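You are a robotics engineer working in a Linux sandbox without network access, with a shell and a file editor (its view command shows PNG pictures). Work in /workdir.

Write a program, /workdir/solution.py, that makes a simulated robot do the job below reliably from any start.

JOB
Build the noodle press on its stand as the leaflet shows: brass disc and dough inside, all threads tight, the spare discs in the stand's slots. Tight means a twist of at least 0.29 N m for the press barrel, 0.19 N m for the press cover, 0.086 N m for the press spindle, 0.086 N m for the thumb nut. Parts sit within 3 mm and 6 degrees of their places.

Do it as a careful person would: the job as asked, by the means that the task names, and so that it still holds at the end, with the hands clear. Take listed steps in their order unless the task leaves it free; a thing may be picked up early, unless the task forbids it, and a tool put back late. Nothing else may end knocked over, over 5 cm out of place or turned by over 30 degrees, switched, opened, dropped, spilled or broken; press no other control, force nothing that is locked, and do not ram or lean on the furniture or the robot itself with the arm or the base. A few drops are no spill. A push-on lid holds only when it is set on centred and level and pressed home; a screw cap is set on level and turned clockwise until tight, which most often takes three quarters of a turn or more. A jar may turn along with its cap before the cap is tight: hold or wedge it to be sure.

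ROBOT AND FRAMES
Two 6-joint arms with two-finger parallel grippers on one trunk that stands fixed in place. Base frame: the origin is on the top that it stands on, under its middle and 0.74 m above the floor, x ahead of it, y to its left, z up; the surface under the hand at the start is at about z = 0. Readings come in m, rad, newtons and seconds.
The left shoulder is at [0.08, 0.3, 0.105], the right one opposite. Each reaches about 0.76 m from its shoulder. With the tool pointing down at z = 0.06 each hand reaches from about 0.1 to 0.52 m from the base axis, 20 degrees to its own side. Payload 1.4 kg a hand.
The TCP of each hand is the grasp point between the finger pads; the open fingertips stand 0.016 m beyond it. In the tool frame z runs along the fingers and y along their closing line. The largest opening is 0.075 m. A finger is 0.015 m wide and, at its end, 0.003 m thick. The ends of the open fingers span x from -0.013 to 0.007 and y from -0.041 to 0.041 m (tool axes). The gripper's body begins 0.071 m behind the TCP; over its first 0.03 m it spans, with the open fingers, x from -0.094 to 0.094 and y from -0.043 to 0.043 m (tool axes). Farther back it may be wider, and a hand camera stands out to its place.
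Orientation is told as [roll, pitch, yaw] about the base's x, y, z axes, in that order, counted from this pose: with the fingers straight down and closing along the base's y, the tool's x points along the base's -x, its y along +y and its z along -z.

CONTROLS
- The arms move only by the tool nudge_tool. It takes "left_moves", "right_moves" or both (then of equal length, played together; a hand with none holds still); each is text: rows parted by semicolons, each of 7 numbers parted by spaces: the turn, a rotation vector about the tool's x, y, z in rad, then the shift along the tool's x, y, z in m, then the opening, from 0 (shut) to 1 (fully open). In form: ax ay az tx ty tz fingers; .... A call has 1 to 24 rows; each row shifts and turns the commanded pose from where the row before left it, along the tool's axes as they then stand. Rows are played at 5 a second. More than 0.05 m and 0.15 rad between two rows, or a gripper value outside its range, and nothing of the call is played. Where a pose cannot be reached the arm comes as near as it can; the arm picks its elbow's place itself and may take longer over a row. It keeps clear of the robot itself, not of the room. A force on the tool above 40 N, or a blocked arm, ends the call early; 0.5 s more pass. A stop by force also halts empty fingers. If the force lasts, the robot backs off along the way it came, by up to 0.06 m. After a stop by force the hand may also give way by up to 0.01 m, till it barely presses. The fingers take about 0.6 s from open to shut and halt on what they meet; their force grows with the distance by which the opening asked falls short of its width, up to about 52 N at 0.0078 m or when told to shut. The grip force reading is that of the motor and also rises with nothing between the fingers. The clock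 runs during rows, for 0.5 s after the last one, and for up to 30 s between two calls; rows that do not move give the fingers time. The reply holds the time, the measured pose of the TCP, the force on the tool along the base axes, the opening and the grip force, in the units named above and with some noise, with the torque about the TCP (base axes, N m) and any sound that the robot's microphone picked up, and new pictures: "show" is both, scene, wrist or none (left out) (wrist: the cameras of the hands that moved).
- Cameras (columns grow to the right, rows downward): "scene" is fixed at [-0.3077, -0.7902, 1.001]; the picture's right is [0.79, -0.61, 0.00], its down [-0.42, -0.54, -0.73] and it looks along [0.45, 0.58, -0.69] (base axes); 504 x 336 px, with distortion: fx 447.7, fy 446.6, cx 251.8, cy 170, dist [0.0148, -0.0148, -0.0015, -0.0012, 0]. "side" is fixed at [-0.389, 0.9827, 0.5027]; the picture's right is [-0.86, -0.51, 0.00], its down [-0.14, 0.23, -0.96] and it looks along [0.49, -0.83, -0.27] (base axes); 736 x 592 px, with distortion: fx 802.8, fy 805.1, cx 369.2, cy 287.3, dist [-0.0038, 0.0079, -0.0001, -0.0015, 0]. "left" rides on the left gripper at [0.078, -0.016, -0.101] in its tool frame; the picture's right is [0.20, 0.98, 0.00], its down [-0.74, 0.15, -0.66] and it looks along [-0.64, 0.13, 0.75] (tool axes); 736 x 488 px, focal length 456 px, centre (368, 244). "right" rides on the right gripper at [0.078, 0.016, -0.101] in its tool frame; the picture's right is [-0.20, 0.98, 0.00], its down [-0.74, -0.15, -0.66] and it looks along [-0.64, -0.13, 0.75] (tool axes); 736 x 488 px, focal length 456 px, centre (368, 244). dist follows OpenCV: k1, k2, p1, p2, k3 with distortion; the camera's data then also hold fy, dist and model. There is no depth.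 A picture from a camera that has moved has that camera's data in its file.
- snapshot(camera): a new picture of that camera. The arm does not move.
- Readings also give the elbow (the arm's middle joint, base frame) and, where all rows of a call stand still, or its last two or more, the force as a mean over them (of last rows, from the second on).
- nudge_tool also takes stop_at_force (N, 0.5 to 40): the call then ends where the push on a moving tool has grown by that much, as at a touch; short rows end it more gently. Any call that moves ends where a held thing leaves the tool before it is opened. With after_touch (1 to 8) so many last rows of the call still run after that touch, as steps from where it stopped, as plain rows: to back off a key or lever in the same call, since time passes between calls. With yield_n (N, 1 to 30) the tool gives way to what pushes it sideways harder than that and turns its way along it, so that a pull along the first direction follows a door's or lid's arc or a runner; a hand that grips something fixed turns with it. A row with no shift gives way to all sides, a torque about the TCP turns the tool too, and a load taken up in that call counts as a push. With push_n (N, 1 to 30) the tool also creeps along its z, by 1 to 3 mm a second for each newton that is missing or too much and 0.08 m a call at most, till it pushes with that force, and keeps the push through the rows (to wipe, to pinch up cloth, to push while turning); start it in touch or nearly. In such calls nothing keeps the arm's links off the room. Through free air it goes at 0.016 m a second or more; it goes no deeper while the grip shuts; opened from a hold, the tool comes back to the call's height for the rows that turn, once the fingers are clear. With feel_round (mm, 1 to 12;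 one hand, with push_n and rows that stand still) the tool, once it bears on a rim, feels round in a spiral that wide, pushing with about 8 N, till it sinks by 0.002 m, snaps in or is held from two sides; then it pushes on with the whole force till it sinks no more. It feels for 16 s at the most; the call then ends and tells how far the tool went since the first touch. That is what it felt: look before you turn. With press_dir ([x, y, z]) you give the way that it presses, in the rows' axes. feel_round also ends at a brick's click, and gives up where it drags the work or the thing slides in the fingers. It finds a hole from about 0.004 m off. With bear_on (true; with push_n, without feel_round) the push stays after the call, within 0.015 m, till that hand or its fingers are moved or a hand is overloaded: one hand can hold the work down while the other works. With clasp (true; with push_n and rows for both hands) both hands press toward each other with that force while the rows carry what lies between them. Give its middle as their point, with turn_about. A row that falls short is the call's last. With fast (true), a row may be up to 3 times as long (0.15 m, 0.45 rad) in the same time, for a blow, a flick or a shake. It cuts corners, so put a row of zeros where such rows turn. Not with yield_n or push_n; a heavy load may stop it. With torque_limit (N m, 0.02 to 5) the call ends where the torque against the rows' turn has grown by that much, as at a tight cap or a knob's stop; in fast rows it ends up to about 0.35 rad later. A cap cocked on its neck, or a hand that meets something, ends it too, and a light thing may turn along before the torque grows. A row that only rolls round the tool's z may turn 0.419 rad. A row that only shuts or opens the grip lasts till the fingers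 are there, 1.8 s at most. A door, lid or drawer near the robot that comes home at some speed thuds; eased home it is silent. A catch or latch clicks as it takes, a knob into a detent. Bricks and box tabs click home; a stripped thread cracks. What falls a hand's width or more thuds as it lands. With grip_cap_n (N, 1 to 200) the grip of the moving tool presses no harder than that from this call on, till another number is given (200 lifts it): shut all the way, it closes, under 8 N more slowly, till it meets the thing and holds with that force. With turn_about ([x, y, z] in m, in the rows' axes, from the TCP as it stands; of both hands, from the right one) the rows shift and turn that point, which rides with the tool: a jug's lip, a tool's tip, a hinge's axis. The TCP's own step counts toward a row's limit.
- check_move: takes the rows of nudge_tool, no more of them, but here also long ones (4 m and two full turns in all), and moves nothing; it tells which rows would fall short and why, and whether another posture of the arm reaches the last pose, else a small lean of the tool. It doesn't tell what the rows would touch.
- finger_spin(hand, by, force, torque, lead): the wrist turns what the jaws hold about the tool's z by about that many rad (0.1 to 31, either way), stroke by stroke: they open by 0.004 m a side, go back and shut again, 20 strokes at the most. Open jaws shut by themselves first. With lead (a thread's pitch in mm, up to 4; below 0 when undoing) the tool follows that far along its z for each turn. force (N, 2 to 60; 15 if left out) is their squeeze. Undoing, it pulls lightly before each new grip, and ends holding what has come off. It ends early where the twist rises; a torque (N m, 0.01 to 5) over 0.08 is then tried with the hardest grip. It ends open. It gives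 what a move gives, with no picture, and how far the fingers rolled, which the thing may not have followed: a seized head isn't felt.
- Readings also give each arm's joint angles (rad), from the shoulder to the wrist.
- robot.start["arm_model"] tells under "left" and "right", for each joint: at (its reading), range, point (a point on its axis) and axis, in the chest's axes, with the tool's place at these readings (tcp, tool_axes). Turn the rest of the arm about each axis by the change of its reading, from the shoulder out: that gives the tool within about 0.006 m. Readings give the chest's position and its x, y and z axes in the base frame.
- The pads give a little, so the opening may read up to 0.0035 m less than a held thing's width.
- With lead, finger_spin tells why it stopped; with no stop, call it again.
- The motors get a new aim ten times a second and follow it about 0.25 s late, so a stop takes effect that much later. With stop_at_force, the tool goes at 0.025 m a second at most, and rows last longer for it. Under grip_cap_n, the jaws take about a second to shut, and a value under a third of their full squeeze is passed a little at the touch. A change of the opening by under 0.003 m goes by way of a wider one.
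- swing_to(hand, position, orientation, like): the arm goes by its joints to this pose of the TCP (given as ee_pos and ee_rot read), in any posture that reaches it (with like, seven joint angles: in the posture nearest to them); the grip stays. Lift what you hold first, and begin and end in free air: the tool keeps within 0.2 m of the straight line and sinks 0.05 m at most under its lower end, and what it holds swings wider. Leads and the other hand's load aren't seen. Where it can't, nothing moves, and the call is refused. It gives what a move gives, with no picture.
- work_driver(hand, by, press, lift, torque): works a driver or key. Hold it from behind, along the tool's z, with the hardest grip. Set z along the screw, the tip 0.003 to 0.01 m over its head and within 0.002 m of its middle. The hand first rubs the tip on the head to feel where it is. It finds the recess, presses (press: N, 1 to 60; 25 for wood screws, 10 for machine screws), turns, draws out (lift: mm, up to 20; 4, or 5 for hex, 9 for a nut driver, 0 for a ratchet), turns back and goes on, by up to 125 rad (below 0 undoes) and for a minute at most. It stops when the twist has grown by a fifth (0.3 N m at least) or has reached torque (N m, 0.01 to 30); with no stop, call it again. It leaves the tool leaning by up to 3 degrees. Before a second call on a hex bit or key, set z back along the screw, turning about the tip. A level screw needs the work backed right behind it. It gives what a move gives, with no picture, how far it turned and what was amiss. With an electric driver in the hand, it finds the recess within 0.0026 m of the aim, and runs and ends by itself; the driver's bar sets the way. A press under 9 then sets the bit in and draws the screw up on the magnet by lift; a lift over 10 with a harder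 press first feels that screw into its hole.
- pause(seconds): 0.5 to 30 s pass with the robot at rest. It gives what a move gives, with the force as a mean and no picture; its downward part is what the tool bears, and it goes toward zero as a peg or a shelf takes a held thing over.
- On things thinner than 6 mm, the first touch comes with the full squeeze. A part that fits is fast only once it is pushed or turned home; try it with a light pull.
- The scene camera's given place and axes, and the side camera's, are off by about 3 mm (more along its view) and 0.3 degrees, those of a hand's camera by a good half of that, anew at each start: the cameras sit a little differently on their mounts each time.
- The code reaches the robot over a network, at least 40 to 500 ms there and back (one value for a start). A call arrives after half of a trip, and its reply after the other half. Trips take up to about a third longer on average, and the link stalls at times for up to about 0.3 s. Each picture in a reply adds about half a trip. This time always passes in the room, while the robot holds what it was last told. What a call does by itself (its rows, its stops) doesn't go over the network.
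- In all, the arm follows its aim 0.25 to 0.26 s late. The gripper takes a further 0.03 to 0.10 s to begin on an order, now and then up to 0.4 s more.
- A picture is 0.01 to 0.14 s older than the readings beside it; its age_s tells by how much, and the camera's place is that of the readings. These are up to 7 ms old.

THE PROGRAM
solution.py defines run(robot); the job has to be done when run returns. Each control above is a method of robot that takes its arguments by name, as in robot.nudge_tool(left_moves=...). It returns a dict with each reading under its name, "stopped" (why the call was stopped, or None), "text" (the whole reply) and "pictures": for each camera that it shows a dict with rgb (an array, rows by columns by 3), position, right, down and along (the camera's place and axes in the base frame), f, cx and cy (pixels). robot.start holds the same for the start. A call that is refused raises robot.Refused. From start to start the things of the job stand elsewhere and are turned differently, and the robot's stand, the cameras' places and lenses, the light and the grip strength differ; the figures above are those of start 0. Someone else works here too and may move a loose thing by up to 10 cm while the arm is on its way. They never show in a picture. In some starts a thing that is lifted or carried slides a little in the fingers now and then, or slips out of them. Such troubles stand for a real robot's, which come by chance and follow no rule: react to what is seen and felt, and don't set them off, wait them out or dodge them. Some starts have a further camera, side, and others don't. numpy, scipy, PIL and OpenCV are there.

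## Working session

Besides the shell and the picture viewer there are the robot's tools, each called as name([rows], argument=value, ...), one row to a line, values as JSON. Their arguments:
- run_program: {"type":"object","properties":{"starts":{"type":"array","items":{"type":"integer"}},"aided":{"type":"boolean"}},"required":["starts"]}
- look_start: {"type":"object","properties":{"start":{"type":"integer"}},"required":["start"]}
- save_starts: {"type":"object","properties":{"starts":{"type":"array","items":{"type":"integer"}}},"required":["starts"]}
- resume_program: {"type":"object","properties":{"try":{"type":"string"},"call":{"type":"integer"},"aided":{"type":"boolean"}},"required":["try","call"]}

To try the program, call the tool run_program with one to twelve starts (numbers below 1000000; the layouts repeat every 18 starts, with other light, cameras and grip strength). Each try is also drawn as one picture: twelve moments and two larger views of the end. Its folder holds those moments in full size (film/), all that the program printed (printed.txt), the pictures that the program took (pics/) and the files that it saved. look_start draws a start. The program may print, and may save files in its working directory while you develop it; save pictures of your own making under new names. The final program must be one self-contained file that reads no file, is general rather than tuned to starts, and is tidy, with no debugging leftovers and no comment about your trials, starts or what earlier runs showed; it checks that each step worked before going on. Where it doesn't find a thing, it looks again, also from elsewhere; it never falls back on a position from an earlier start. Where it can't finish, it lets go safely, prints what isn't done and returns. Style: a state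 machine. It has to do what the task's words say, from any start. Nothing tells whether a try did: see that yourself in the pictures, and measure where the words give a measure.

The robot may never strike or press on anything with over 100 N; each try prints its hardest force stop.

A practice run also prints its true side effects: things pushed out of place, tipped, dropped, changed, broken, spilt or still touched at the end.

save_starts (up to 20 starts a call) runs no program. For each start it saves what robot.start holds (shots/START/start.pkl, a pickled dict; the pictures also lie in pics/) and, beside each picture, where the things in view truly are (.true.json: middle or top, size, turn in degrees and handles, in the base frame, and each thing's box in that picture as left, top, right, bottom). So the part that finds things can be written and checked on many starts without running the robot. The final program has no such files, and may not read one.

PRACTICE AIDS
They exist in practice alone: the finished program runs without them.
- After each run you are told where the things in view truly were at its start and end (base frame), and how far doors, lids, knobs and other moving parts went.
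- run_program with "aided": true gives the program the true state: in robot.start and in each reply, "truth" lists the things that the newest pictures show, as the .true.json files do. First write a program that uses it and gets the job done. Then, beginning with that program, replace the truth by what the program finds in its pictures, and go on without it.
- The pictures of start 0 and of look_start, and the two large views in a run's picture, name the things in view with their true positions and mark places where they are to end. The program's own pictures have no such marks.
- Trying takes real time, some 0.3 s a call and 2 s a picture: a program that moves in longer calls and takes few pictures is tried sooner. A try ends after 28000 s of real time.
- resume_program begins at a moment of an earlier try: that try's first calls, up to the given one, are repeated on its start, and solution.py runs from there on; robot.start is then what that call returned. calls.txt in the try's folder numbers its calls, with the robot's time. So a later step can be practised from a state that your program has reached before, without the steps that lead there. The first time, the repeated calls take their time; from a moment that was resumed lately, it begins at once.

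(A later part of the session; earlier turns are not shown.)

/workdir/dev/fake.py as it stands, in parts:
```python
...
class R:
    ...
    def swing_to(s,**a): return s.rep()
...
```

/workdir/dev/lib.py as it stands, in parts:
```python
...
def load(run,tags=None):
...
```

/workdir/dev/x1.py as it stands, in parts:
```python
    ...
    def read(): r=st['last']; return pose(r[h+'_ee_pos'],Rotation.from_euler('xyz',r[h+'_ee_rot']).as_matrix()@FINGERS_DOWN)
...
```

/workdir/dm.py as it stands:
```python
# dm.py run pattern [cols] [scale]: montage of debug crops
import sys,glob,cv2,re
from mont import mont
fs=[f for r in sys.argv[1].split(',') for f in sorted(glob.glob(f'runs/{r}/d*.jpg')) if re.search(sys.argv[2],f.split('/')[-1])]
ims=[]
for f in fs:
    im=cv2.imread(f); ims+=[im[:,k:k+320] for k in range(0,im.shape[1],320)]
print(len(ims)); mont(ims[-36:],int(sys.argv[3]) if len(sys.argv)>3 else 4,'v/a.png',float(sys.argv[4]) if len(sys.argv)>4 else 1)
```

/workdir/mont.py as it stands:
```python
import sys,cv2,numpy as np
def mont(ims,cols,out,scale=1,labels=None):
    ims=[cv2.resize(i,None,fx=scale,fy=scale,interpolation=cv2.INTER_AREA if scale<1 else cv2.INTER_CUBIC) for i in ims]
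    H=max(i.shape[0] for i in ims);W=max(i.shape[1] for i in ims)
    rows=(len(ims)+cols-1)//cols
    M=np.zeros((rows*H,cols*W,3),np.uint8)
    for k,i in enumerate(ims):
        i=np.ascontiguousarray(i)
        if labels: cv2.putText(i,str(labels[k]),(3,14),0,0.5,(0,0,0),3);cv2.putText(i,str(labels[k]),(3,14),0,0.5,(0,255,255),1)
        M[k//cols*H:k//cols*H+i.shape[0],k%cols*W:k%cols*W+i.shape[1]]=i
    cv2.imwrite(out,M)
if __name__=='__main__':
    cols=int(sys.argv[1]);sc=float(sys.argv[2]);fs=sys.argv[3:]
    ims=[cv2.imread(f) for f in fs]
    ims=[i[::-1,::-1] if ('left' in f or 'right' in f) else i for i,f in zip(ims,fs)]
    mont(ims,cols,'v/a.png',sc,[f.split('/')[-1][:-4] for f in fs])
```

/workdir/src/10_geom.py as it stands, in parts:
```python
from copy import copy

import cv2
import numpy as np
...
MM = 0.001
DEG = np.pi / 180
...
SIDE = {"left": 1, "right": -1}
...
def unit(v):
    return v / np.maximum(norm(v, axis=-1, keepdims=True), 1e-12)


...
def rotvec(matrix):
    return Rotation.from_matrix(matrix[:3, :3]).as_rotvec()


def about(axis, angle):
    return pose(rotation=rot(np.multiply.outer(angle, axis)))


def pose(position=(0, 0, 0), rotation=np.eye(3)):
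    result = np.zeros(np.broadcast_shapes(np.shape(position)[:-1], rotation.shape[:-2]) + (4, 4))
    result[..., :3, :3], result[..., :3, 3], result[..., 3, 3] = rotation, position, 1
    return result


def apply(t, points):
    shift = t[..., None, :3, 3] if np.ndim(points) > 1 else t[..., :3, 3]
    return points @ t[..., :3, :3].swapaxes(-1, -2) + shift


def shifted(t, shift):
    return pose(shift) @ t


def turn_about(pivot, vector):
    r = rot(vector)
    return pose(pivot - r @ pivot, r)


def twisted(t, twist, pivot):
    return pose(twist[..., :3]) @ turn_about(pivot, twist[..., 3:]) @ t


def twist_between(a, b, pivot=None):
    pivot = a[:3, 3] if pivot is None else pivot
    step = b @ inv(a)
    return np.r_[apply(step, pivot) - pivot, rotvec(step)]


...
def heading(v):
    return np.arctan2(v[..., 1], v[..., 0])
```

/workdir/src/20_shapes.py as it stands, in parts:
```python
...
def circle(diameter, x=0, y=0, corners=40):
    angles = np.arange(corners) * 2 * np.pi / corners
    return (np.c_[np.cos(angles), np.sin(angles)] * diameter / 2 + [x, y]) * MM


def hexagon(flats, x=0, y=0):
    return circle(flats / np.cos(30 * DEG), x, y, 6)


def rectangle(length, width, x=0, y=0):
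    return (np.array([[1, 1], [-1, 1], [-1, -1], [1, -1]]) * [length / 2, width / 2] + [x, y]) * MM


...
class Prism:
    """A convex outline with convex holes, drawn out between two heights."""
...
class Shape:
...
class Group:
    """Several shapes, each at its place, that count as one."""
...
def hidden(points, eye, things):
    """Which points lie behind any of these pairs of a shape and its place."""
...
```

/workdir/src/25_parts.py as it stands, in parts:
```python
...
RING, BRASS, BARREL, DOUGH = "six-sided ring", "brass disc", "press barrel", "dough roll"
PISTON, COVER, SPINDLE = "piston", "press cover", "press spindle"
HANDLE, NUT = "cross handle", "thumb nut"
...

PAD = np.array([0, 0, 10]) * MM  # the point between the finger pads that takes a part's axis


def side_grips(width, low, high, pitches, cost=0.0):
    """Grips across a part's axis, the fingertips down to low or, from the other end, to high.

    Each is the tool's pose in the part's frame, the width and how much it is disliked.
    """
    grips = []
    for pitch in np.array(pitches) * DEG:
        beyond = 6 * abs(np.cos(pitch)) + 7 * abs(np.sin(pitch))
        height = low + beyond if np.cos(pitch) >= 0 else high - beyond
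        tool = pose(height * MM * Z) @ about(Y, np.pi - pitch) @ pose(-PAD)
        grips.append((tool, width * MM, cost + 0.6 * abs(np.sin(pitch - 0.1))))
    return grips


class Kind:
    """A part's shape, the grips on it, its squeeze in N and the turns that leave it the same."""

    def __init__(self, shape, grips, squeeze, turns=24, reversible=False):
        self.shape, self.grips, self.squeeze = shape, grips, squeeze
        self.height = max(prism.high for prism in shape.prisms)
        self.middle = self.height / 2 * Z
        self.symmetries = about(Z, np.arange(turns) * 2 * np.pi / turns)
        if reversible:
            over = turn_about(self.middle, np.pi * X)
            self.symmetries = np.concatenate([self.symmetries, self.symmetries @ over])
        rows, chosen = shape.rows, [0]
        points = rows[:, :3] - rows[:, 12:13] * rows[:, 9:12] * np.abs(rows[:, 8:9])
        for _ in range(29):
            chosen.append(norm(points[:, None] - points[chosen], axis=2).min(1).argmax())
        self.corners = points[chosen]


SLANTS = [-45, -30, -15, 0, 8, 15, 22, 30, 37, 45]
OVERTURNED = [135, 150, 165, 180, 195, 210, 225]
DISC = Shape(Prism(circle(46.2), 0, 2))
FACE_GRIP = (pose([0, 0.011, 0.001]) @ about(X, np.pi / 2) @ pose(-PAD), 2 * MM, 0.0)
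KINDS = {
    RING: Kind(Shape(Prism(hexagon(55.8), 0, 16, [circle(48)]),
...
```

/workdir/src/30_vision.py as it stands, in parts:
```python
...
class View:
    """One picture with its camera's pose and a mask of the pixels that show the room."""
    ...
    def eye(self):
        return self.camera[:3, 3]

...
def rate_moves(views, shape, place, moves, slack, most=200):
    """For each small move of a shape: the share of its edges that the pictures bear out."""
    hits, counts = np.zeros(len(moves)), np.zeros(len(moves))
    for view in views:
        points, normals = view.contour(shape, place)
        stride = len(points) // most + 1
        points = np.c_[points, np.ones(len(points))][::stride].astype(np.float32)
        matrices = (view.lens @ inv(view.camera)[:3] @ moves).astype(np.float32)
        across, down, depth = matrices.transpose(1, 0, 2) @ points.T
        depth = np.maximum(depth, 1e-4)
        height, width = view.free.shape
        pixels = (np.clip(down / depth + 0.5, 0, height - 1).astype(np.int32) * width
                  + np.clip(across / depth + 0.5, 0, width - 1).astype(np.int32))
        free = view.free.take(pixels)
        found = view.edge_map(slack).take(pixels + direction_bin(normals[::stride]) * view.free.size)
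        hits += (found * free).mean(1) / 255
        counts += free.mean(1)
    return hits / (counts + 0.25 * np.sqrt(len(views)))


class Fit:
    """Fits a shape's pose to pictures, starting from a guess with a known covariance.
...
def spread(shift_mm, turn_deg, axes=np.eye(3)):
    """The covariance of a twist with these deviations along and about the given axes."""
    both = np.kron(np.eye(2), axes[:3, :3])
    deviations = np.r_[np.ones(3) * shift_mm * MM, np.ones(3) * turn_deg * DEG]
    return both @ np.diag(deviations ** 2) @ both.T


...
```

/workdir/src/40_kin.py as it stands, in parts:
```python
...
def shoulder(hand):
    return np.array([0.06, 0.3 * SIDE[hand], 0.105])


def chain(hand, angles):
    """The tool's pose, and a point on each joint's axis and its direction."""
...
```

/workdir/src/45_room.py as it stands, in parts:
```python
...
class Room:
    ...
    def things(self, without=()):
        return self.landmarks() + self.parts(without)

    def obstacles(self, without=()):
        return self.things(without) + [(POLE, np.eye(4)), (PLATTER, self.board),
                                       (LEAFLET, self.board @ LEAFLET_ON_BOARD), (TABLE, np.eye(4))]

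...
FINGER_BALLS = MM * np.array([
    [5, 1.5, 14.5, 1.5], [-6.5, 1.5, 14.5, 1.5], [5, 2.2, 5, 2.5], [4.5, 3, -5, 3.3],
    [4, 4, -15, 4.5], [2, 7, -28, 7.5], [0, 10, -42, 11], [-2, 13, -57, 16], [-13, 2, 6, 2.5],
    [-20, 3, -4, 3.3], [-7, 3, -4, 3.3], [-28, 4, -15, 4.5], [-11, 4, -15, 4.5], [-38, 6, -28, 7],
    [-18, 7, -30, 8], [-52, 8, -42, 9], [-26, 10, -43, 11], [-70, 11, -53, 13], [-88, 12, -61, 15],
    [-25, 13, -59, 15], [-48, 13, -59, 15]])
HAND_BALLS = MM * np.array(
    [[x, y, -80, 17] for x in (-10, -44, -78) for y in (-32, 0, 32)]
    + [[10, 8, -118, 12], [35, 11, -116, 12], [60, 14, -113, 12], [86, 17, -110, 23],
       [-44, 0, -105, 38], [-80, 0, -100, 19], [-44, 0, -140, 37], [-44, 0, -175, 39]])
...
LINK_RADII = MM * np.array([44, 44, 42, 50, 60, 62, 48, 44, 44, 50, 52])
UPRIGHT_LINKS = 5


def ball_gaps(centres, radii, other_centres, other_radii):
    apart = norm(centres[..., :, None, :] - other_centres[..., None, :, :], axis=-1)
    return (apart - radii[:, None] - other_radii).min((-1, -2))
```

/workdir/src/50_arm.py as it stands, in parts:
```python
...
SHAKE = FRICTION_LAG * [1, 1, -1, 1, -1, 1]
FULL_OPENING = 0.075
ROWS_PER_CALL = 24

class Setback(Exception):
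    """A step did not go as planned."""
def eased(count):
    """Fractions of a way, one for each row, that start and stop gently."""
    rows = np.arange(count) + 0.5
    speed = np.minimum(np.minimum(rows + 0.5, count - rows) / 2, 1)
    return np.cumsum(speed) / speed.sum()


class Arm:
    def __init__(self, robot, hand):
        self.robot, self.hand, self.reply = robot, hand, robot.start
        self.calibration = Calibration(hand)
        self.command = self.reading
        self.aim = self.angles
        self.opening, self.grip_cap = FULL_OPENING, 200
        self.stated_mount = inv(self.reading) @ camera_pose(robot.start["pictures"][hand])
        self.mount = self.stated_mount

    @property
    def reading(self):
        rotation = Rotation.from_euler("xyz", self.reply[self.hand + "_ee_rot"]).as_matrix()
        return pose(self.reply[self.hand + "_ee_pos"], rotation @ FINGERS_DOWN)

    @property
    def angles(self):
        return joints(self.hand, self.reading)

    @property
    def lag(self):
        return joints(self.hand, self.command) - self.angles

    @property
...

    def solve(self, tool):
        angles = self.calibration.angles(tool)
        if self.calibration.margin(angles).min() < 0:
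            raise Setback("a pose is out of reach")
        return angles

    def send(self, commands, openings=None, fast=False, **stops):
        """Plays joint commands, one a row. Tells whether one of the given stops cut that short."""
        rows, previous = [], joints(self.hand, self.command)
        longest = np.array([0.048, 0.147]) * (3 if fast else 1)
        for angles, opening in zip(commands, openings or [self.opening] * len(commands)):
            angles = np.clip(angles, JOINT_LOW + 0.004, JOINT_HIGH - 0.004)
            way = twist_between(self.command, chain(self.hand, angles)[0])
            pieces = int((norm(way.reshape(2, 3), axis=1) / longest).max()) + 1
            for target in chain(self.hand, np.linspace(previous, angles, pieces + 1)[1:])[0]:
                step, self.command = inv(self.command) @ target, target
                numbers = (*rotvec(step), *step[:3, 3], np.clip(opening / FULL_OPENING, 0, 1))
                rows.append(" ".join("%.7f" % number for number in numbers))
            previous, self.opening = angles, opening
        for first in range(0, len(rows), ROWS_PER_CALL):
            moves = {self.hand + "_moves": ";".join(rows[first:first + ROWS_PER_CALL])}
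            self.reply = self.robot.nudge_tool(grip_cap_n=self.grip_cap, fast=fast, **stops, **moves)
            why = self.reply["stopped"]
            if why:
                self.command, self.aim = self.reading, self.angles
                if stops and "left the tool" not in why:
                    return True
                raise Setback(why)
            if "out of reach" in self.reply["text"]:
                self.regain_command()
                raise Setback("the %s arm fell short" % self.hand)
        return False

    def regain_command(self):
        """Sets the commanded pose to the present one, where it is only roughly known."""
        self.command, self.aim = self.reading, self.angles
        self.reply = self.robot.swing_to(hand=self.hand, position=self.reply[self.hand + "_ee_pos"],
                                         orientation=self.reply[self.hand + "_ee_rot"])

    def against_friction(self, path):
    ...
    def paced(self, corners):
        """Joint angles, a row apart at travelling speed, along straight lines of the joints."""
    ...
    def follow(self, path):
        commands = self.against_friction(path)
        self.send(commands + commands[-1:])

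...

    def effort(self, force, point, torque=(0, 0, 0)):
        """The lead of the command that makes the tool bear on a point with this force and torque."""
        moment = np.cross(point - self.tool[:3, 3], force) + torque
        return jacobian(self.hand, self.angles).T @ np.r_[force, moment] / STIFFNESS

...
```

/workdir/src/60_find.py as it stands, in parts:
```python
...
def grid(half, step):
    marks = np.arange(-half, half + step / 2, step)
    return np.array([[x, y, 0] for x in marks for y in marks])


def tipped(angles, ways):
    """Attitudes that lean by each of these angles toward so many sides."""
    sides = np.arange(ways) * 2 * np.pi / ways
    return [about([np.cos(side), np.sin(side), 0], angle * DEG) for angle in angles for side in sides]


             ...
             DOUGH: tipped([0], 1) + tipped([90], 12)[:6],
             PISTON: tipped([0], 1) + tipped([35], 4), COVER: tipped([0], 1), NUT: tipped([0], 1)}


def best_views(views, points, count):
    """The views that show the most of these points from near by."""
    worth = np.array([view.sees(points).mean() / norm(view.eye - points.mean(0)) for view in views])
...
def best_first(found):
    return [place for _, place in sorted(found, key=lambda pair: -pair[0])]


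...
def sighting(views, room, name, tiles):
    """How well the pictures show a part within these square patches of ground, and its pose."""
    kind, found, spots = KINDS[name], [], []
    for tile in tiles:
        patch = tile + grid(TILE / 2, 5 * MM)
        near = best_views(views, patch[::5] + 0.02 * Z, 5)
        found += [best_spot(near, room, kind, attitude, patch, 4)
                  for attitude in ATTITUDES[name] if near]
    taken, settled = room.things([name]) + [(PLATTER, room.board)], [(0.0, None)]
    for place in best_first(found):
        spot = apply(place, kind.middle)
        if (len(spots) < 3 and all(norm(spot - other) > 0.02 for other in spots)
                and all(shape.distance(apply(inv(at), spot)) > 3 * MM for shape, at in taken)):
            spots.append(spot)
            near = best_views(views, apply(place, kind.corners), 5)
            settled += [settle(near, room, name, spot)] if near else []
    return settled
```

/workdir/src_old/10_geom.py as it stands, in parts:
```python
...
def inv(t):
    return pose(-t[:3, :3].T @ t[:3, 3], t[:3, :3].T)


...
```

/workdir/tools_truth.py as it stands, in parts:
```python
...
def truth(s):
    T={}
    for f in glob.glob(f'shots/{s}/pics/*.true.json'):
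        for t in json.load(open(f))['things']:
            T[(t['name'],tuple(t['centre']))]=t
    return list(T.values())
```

View /workdir/v/a.png

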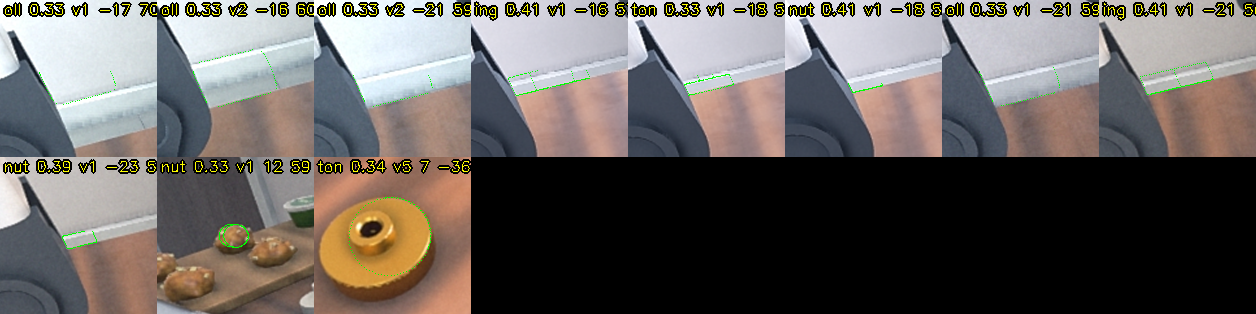

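```bash
cd /workdir && sed -i 's/counts + 0.25 \* np.sqrt(len(views))/counts + 0.5/' src/30_vision.py && python3 - <<'EOF'
s=open('src/60_find.py').read()
s=s.replace("    return settled\n","    return max(settled, key=lambda pair: pair[0])\n")
s+='''def find_board(views):
    """The board's pose from the fixed cameras, and how well they show it."""
    shape, found = Group(Room(np.eye(4)).things()), []
    moves = pose(grid(0.1, 8 * MM))
    for spot in ([0.33, y, 0] for y in (-0.2, 0, 0.2)):
        for place in pose(spot) @ about(Z, np.arange(-24, 25, 3) * DEG):
            rates = rate_moves(views, shape, place, moves, 3)
            found.append((rates.max(), moves[rates.argmax()] @ place))
    place = best_first(found)[0]
    fits = [Fit([view], shape, place, spread(np.array([8, 8, 0.01]), np.array([0.01, 0.01, 2])),
                (8, 5, 3, 2)) for view in views]
    twist = np.average([twist_between(place, fit.place) for fit in fits], 0,
                       [fit.score * fit.count + 1e-6 for fit in fits])
    return twisted(place, twist, place[:3, 3]), max(rate for rate, _ in found)


'''
open('src/60_find.py','w').write(s)
EOF
cat > dev/t5.py <<'EOF'
from lib import *
import time,tools_truth
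os.chdir('/workdir')
for d in sorted(glob.glob('shots/*'))+sorted(glob.glob('runs/018*')):
    s=int(d.split('start')[-1].split('/')[-1]); V=[]
    for c in('scene','side'):
        for f in glob.glob(f'{d}/pics/000_{c}.png'):
            p=json.load(open(f[:-4]+'.json')); p['rgb']=cv2.imread(f)[:,:,::-1]; V.append(View(p))
    b=np.array({t['name']:t for t in tools_truth.truth(s%18)}[BRASS]['centre'])*[1,1,0]-[.01,.165,0]; t=time.time()
    print(s,*['%s %.2f'%((twist_between(pose(b),p)/U)[[0,1,5]].round(1),r) for p,r in [find_board(V[:k+1]) for k in range(len(V))]],'%.1fs'%(time.time()-t))
EOF
cd dev; python3 t5.py
```

```text
0 [-0.5 -2.9  0. ] 0.20 [-1.8  1.3 -0.1] 0.22 3.1s
1 [-6.9 -4.1 -0.1] 0.19 [-6.2 -2.2 -0.1] 0.24 3.1s
10 [-10.9  -1.7   0.1] 0.25 [-7.3 -0.9  0. ] 0.30 3.0s
11 [-4.   7.3  0.1] 0.26 [-0.8  2.   0.1] 0.25 3.1s
12 [-2.1  1.5 -0.4] 0.24 [-1.7 -0.3 -0.3] 0.16 3.0s
13 [ 1.7 -1.3 -0.1] 0.25 [ 2.8 -0.6 -0.1] 0.29 2.9s
14 [-10.   11.8  -0.2] 0.20 [-2.2  5.9 -0.1] 0.21 2.9s
15 [-3.   0.8 -0.1] 0.27 [-1.9 -1.7 -0. ] 0.29 2.9s
16 [-0.   1.4  0.6] 0.15 [ 4.2 -1.4  0.4] 0.20 2.9s
17 [-1.3 -1.3 -0.3] 0.17 [-0.5  1.1 -0.1] 0.24 3.0s
2 [-3.4  2.2  0.1] 0.22 [-1.7  2.3 -0.1] 0.23 3.1s
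3 [ -2.8 -15.6   0.1] 0.20 [-0.9 -9.6 -0. ] 0.21 3.2s
4 [ 1.6 -4.1 -0. ] 0.26 [ 1.6 -2.2 -0. ] 0.28 3.3s
5 [-3.6  8.4  0.1] 0.18 [-2.4  2.9  0. ] 0.24 3.1s
6 [ 4.7  5.1 -0.1] 0.21 [ 6.4  7.2 -0.1] 0.24 3.3s
7 [5.1 7.8 0.1] 0.16 [ 4.4 -2.1  0.1] 0.23 3.3s
8 [ 1.  -0.5  0.3] 0.26 [ 0.9 -4.1 -0. ] 0.33 3.6s
9 [0.8 2.1 0.1] 0.21 [ 0.7  2.3 -0.1] 0.25 3.5s
108 [ 6.4 -7.2  0. ] 0.19 [ 2.6 -7.4 -0.2] 0.24 3.5s
110 [-1.9 -4.6 -0.1] 0.22 [-1.7 -5.3 -0.1] 0.28 3.5s
111 [ 5.9 -7.7  0. ] 0.20 [ 2.7 -2.5 -0. ] 0.26 3.5s
112 [-4.1 -0.9  0. ] 0.20 [-6.3  2.2  0.1] 0.26 3.5s
113 [-6.   3.2  0.1] 0.21 [-6.2  2.2  0.1] 0.24 3.5s
114 [-3.7  5.3 -0. ] 0.18 [-1.5  0.7  0. ] 0.21 3.6s
115 [-9.1  3.4 -0.1] 0.23 [-6.   2.5 -0.1] 0.26 3.7s
116 [-6.1  8.2 -0.1] 0.25 [-1.6  7.  -0. ] 0.29 3.6s
117 [-0.   2.7 -0.1] 0.27 [-0.2  3.7  0. ] 0.31 3.5s
120 [11.6  7.2 -0.5] 0.25 [ 4.3  7.3 -0.1] 0.27 3.4s
123 [-4.7 18.5  0. ] 0.25 [-4.   8.   0.1] 0.25 3.7s
125 [-2.9 -2.2 -0.1] 0.18 [-1.3  1.   0.1] 0.22 3.9s
```

```bash
cd /workdir && python3 dm.py 017_start1 "d01(7[1-9]|87|96)" 5 0.8
```

```text
8
```

View /workdir/v/a.png

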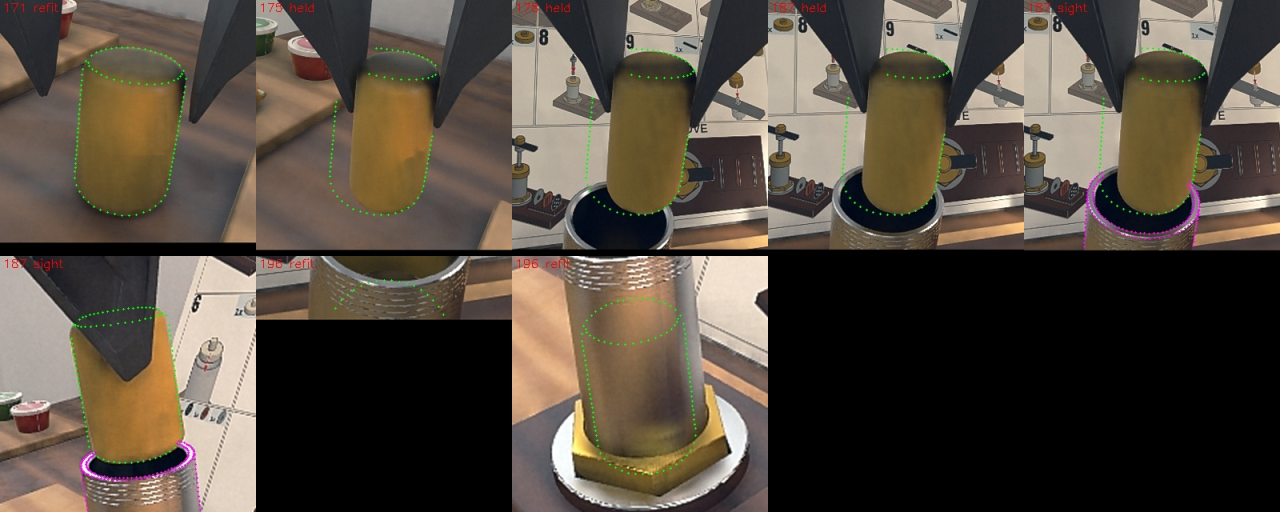

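```bash
cd /workdir && cp -r src src_old2 && python3 - <<'EOF'
import re
def sub(path,a,b):
    s=open(path).read(); assert a in s,(path,a); open(path,'w').write(s.replace(a,b))
p='src/25_parts.py'
s=open(p).read(); s=s[:s.index('PAD = ')]+'''PAD = np.array([0, 0, 10]) * MM  # the point between the finger pads that takes a part's axis
FULL_OPENING = 0.075


class Grip(NamedTuple):
    """The tool's pose in a part's frame, the part's width there and how much it is disliked."""
    tool: np.ndarray
    width: float
    cost: float

    @property
    def opening(self):
        return min(self.width + 16 * MM, FULL_OPENING)


def side_grips(width, low, high, pitches):
    """Grips across a part's axis, the fingertips down to low or, from the other end, to high."""
    grips = []
    for pitch in np.array(pitches) * DEG:
        beyond = 6 * abs(np.cos(pitch)) + 7 * abs(np.sin(pitch))
        height = low + beyond if np.cos(pitch) >= 0 else high - beyond
        tool = pose(height * MM * Z) @ about(Y, np.pi - pitch) @ pose(-PAD)
        grips.append(Grip(tool, width * MM, 0.6 * abs(np.sin(pitch - 0.1))))
    return grips


class Kind:
    """A part's shape, the grips on it, its squeeze in N and the turns that leave it the same.

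    A soft part is only pinched to a given width, at which it has another shape.
    """

    def __init__(self, shape, grips, squeeze, turns=24, reversible=False, pinch=0.0, pinched=None):
        self.shape, self.grips, self.squeeze = shape, grips, squeeze
        self.pinch, self.pinched = pinch, pinched or shape
        self.middle = max(prism.high for prism in shape.prisms) / 2 * Z
        self.symmetries = about(Z, np.arange(turns) * 2 * np.pi / turns)
        if reversible:
            over = turn_about(self.middle, np.pi * X)
            self.symmetries = np.concatenate([self.symmetries, self.symmetries @ over])
        self.tools = np.array([self.symmetries @ grip.tool for grip in grips])
        rows, chosen = shape.rows, [0]
        points = rows[:, :3] - rows[:, 12:13] * rows[:, 9:12] * np.abs(rows[:, 8:9])
        for _ in range(29):
            chosen.append(norm(points[:, None] - points[chosen], axis=2).min(1).argmax())
        self.corners = points[chosen]


SLANTS = [-60, -45, -30, -20, -10, 0, 8, 15, 22, 30, 37, 45, 52, 60]
OVERTURNED = [120, 135, 150, 165, 180, 195, 210, 225, 240]
DISC = Shape(Prism(circle(46.2), 0, 2))
FACE_GRIP = Grip(pose([0, 0.011, 0.001]) @ about(X, np.pi / 2) @ pose(-PAD), 2 * MM, 0.0)
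SQUARE = Prism(rectangle(8.4, 8.4), 83, 93, spacing=1)
KINDS = {
    RING: Kind(Shape(Prism(hexagon(55.8), 0, 16, [circle(48)]),
                     Prism(circle(51), 0, 3.5, [circle(37.9)])),
               side_grips(56, 7.5, 14, SLANTS[1:-2] + OVERTURNED), 30, turns=6),
    BRASS: Kind(DISC, side_grips(46, -1.5, 0, [0, 5, 10, 15]), 15, reversible=True),
    BARREL: Kind(Shape(Prism(circle(46.5), 0, 85, [circle(42)])),
                 side_grips(47, 58, 0, SLANTS + [68, -68]), 45, reversible=True),
    DOUGH: Kind(Shape(Prism(circle(38), 0, 56, bevel=6)),
                side_grips(38, 36, 0, SLANTS + [68]), 4, reversible=True, pinch=33 * MM,
                pinched=Shape(Prism(circle(1) * [39.2, 33.5], 0, 56, bevel=6))),
    PISTON: Kind(Shape(Prism(circle(39.1), 1.5, 11.5), Prism(circle(12.4), 11.5, 24)),
                 side_grips(12, 13.5, 0, SLANTS) + side_grips(39, 2, 11, OVERTURNED), 20),
    COVER: Kind(Shape(Prism(circle(56), 0, 16, bevel=0.6),
                      Prism(circle(21.1), 16, 25.7, [circle(12)], bevel=0.5, spacing=1)),
                side_grips(56, 3, 14, SLANTS + OVERTURNED), 40),
    SPINDLE: Kind(Shape(Prism(circle(9.7), 0, 71), Prism(circle(24.3), 71, 83, spacing=1), SQUARE,
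                        Prism(circle(6.1, corners=16), 93, 103, bevel=1, spacing=1)),
                  side_grips(24, 68, 0, SLANTS), 40),
    HANDLE: Kind(Shape(Prism(rectangle(109.8, 20.1), 0, 10.1, [rectangle(10.2, 10.2)], bevel=3.8)),
                 side_grips(20, -1, 0, SLANTS), 30, turns=2, reversible=True),
    NUT: Kind(Shape(Prism(circle(26), 0, 12, [circle(7.5, corners=24)], bevel=0.5, spacing=1),
                    Prism(circle(25), 1.2, 19.3, bevel=9, rims=(False, True))),
              side_grips(26, 2, 14, SLANTS + OVERTURNED), 30),
    **{name: Kind(DISC, [FACE_GRIP], 15, reversible=True) for name in SPARES}}
LOOSE = (BARREL, RING, COVER, DOUGH, PISTON, NUT)


'''
open(p,'w').write(s)
sub('src/10_geom.py','from copy import copy\n','from copy import copy\nfrom typing import NamedTuple\n')
p='src/50_arm.py'
sub(p,'FULL_OPENING = 0.075\n','')
sub(p,'''class Arm:
''','''def row(start, goal, opening):
    step = inv(start) @ goal
    numbers = (*rotvec(step), *step[:3, 3], np.clip(opening / FULL_OPENING, 0, 1))
    return " ".join("%.7f" % number for number in numbers)


class Arm:
''')
sub(p,'''                step, self.command = inv(self.command) @ target, target
                numbers = (*rotvec(step), *step[:3, 3], np.clip(opening / FULL_OPENING, 0, 1))
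                rows.append(" ".join("%.7f" % number for number in numbers))
''','''                rows.append(row(self.command, target, opening))
                self.command = target
''')
sub(p,'''        self.reply = self.robot.swing_to(hand=self.hand, position=self.reply[self.hand + "_ee_pos"],
                                         orientation=self.reply[self.hand + "_ee_rot"])
''','''        with suppress(self.robot.Refused):
            self.reply = self.robot.swing_to(hand=self.hand,
                                             position=self.reply[self.hand + "_ee_pos"],
                                             orientation=self.reply[self.hand + "_ee_rot"])

    def guarded(self, path):
        """Whether the robot would halt the arm on this path to keep it clear of itself."""
        some = np.unique(np.linspace(0, len(path) - 1, ROWS_PER_CALL).round().astype(int))
        tools = [self.command, *chain(self.hand, np.array(path)[some])[0]]
        rows = ";".join(row(a, b, self.opening) for a, b in zip(tools, tools[1:]))
        return "would meet" in self.robot.check_move(**{self.hand + "_moves": rows})["text"]
''')
sub('src/10_geom.py','from copy import copy\n','from contextlib import suppress\nfrom copy import copy\n')
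sub(p,'''    def solve(self''','''    @property
    def torque(self):
        """The torque against a clockwise turn about the vertical."""
        return self.reply[self.hand + "_torque"][2]

    def solve(self''')
sub(p,'''    def effort(self''','''    def arc(self, start, centre, angle, sink=0.0, step=0.14):
        """Joint angles that turn the tool clockwise about an upright axis."""
        shares = eased(int(abs(angle) / step + 2.5))
        return self.solve(twisted(start, np.outer(shares, np.r_[-sink * Z, -angle * Z]), centre))

    def effort(self''')
sub('src/45_room.py','''UPRIGHT_LINKS = 5
''','''UPRIGHT_LINKS = 5
# Roughly what the robot itself keeps between the hand and the upper arm.
GUARD_BALLS = MM * np.array([[-35, 0, -115, 85], [76, 20, -155, 25]])
''')
EOF
cat > src/55_hand.py <<'EOF'
class Worker(Arm):
    """An arm that knows the room, the other arm and what it holds, and keeps clear of them."""

    def __init__(self, robot, hand):
        super().__init__(robot, hand)
        self.room, self.other = None, None
        self.load, self.held = None, None

    def balls(self, angles, opening=None, loaded=False):
        opening = max(self.opening, self.width) if opening is None else opening
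        finger = FINGER_BALLS + [0, opening / 2, 0, 0]
        local = np.vstack([finger, finger * [1, -1, 1, 1], HAND_BALLS])
        local[:, 1] *= -SIDE[self.hand]
        if loaded and self.load:
            corners = apply(self.held, KINDS[self.load].corners)
            local = np.vstack([np.c_[corners, np.zeros(len(corners))], local])
        _, points, axes = chain(self.hand, angles + self.calibration.values[:6])
        links = [points[4] + 0.06 * axes[4], *np.linspace(points[3], points[2], 5)[:-1],
                 *np.linspace(points[2], points[1], 5), points[0] * [1, 1, 0.25]]
        centres = [apply(self.calibration.tool(angles), local[:, :3]),
                   apply(self.calibration.ends()[0], np.stack(links, -2))]
        return np.concatenate(centres, -2), np.r_[local[:, 3], LINK_RADII]

    def gaps(self, angles, opening=None, without=(), beside=None, loaded=False):
        """How far the arm stays from each obstacle, from itself, and from the other arm, which
        stands where it is or at each of the joint angles in beside."""
        centres, radii = self.balls(angles, opening, loaded)
        free, free_radii = centres[..., :-UPRIGHT_LINKS, :], radii[:-UPRIGHT_LINKS]
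        upright = centres[..., -UPRIGHT_LINKS:, :], radii[-UPRIGHT_LINKS:]
        guard = apply(self.calibration.tool(angles), GUARD_BALLS[:, :3] * [1, -SIDE[self.hand], 1])
        gaps = [(shape.distance(apply(inv(place), free)) - free_radii).min(-1)
                for shape, place in self.room.obstacles(without)]
        gaps += [ball_gaps(centres[..., :-len(LINK_RADII), :], radii[:-len(LINK_RADII)], *upright),
                 ball_gaps(guard, GUARD_BALLS[:, 3], *upright)]
        gaps += [ball_gaps(free, free_radii, *self.other.balls(posture, loaded=True)) - 12 * MM
                 for posture in ([self.other.aim] if beside is None else beside)]
        return np.stack(gaps, -1)

    def dislike(self, tools, opening=None, without=(), beside=None):
        """A cost for each tool pose: for joints near their ends and for things near the arm."""
        angles = self.calibration.angles(tools)
        margin = self.calibration.margin(angles)
        cost, able = np.full(margin.shape, np.inf), margin > 0.05
        if able.any():
            gaps = np.maximum(self.gaps(angles[able], opening, without, beside), -2 * MM)
            crowding = np.where(gaps > -2 * MM, 2 * np.exp(-gaps / (4 * MM)), np.inf).sum(-1)
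            cost[able] = (crowding + 3 * np.exp(-margin[able] / 0.08)
                          + 0.15 * norm(angles[able][:, 4:], axis=-1))
        return cost

    def clear_way(self, path):
        """Whether a path keeps its distance, but for leaving and reaching close quarters."""
        fine = np.vstack([np.linspace(a, b, 2, endpoint=False)
                          for a, b in zip([self.aim, *path], path)] + [path[-1]])
        if self.calibration.margin(path).min() < min(self.calibration.margin(self.aim), 0):
            return False
        gaps = self.gaps(fine, loaded=True)
        tips = chain(self.hand, fine)[0][:, :3, 3]
        needed = 25 * MM
        for end in (0, -1):
            away = norm(tips - tips[end], axis=1)[:, None]
            needed = np.minimum(needed, gaps[end] - 0.3 * np.abs(gaps[end]) - MM + 0.15 * away)
        return gaps[-1].min() > -3 * MM and (gaps > needed).all() and not self.guarded(path)

    def way_to(self, goal):
        """The shortest of some paths, over and round things, that is clear."""
        rng = np.random.default_rng(0)
        ends = [[angles] + [self.raised(angles, height) for height in (0.04, 0.09, 0.15, 0.22)]
                for angles in (self.aim, goal)]
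        detours = [(a, b) for a in ends[0] for b in ends[1]]
        wander = [0.25, 0.3, 0.25, 0.2, 0.1, 0.2]
        for ways in (detours, [rng.normal(way, wander) for way in detours * 8]):
            paths = [self.paced([self.aim, *way, goal]) for way in ways]
            for path in sorted(paths, key=len):
                if self.clear_way(path):
                    return path
        raise Setback("no clear way for the %s arm" % self.hand)

    def travel(self, tool):
        goal = self.solve(tool)
        if norm(goal - self.aim) > 0.02:
            self.follow(self.way_to(goal))

    def travel_to_best(self, tools, costs):
        """Goes to the least disliked of some poses to which there is a way; tells if it did."""
        for index in np.argsort(costs)[:min(4, np.isfinite(costs).sum())]:
            try:
                path = self.way_to(self.solve(tools[index]))
            except Setback:
                continue
            self.follow(path)
            return True
        return False

    def raised(self, angles, height, margin=0.15):
        """The joint angles with the tool so much higher, tipped outward as far as that needs."""
        tool = shifted(self.calibration.tool(angles), height * Z)
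        tips = np.outer(np.arange(0, 1.3, 0.02), [np.sin(angles[0]), -np.cos(angles[0]), 0])
        choices = self.calibration.angles(turn_about(tool[:3, 3], tips) @ tool)
        return choices[np.minimum(self.calibration.margin(choices), margin).argmax()]

    def lift(self, height):
        heights = eased(int(height / 0.009 + 2)) * height
        self.follow([self.raised(self.aim, up, np.clip(self.calibration.margin(self.aim), 0, 0.05))
                     for up in heights])

    def polar(self, reach, bearing, height, pitch, yaw=0):
        """A tool pose told from the arm's foot; bearing and yaw count outward, in degrees."""
        tool = (pose(shoulder(self.hand) * [1, 1, 0]) @ about(Z, SIDE[self.hand] * bearing * DEG)
                @ pose([reach, 0, height]) @ about(Z, SIDE[self.hand] * yaw * DEG)
                @ about(Y, np.pi - pitch * DEG))
        return self.calibration.tool(self.raised(self.calibration.angles(tool), 0, 0.04))

    @property
    def parked(self):
        return self.polar(0.25, 0, 0.2, 25)

    def park(self):
        self.travel(self.parked)

    def view_from(self, point, distances, pitches, yaws, slant=35, beside=None):
        """Goes where the camera sees a point, slant degrees off the tool's axis, if it can."""
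        eye, bearing = self.mount[:3, 3], heading(point - shoulder(self.hand))
        ray = np.sin(slant * DEG) * unit(-eye * [1, 1, 0]) + np.cos(slant * DEG) * Z
        distance, pitch, yaw = np.reshape(np.meshgrid(distances, pitches, yaws), (3, -1))
        tools = (pose(point) @ about(Z, bearing + yaw * DEG) @ about(Y, np.pi - pitch * DEG)
                 @ pose(-eye - np.outer(distance, ray)))
        costs = self.dislike(tools, beside=beside) + 8 * distance + pitch * DEG
        for index in np.flatnonzero(np.isfinite(costs)):
            camera = apply(tools[index], eye)
            before = point + 0.05 * unit(camera - point) + 0.015 * np.array([X, -X, Y, -Y])
            costs[index] += hidden(before, camera, self.room.things()).sum()
        return self.travel_to_best(tools, np.where(tools[:, 2, 3] > 0.11, costs, np.inf))


EOF
python3 - <<'EOF'
s=open('/workdir/src/60_find.py').read()
s=s.replace('''PISTON: tipped([0], 1) + tipped([35], 4), COVER: tipped([0], 1), NUT: tipped([0], 1)}''','''PISTON: tipped([0], 1) + tipped([35], 4),
             COVER: tipped([0], 1) + tipped([15], 4),
             SPINDLE: tipped([84], 24),
             HANDLE: list(about(Z, np.arange(0, 180, 10) * DEG)),
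             **{name: tipped([0], 1) for name in (NUT, BRASS, *SPARES)}}''')
open('/workdir/src/60_find.py','w').write(s)
EOF
grep -l "left the tool" runs/*/log.txt runs/*/printed.txt | head; grep -h -B3 "left the tool" runs/*/log.txt | cut -c1-160 | head -12
```

```text
runs/013_start1/log.txt
runs/013_start1/printed.txt
 205   420    lag [ -0.19  15.93 -16.78 -44.16  -2.57 -31.96] rates [ 0.03  0.39 -0.55  0.73 -0.05 -1.17] read [0.0, -0.1, 0.28] w 12.90 10.70
 206   420 torque 0.15 yaw -2.00 [ 43. 128.] 0 [0.384, 0.088, 0.086] [('stand', -119.0), (' ring', 57.0), (' ring', 57.0)]
 206   420   squeeze 8 turned 18.00
 212   438   !! stopped in row 8 (left hand): the held thing left the tool; the commanded pose is now the measured one
--
    ~~~~~~~~~^^^^^^^^^^^^^^^^^^^^^^^^^^^^^^^^^^^^^^^^^^^^^^^^^^^^^^^^
  File "solution.py", line 805, in send
    raise Setback("the %s arm stopped: %s" % (self.hand, self.reply["stopped"]))
<run_path>.Setback: the left arm stopped: stopped in row 8 (left hand): the held thing left the tool; the commanded pose is now the measured one
```

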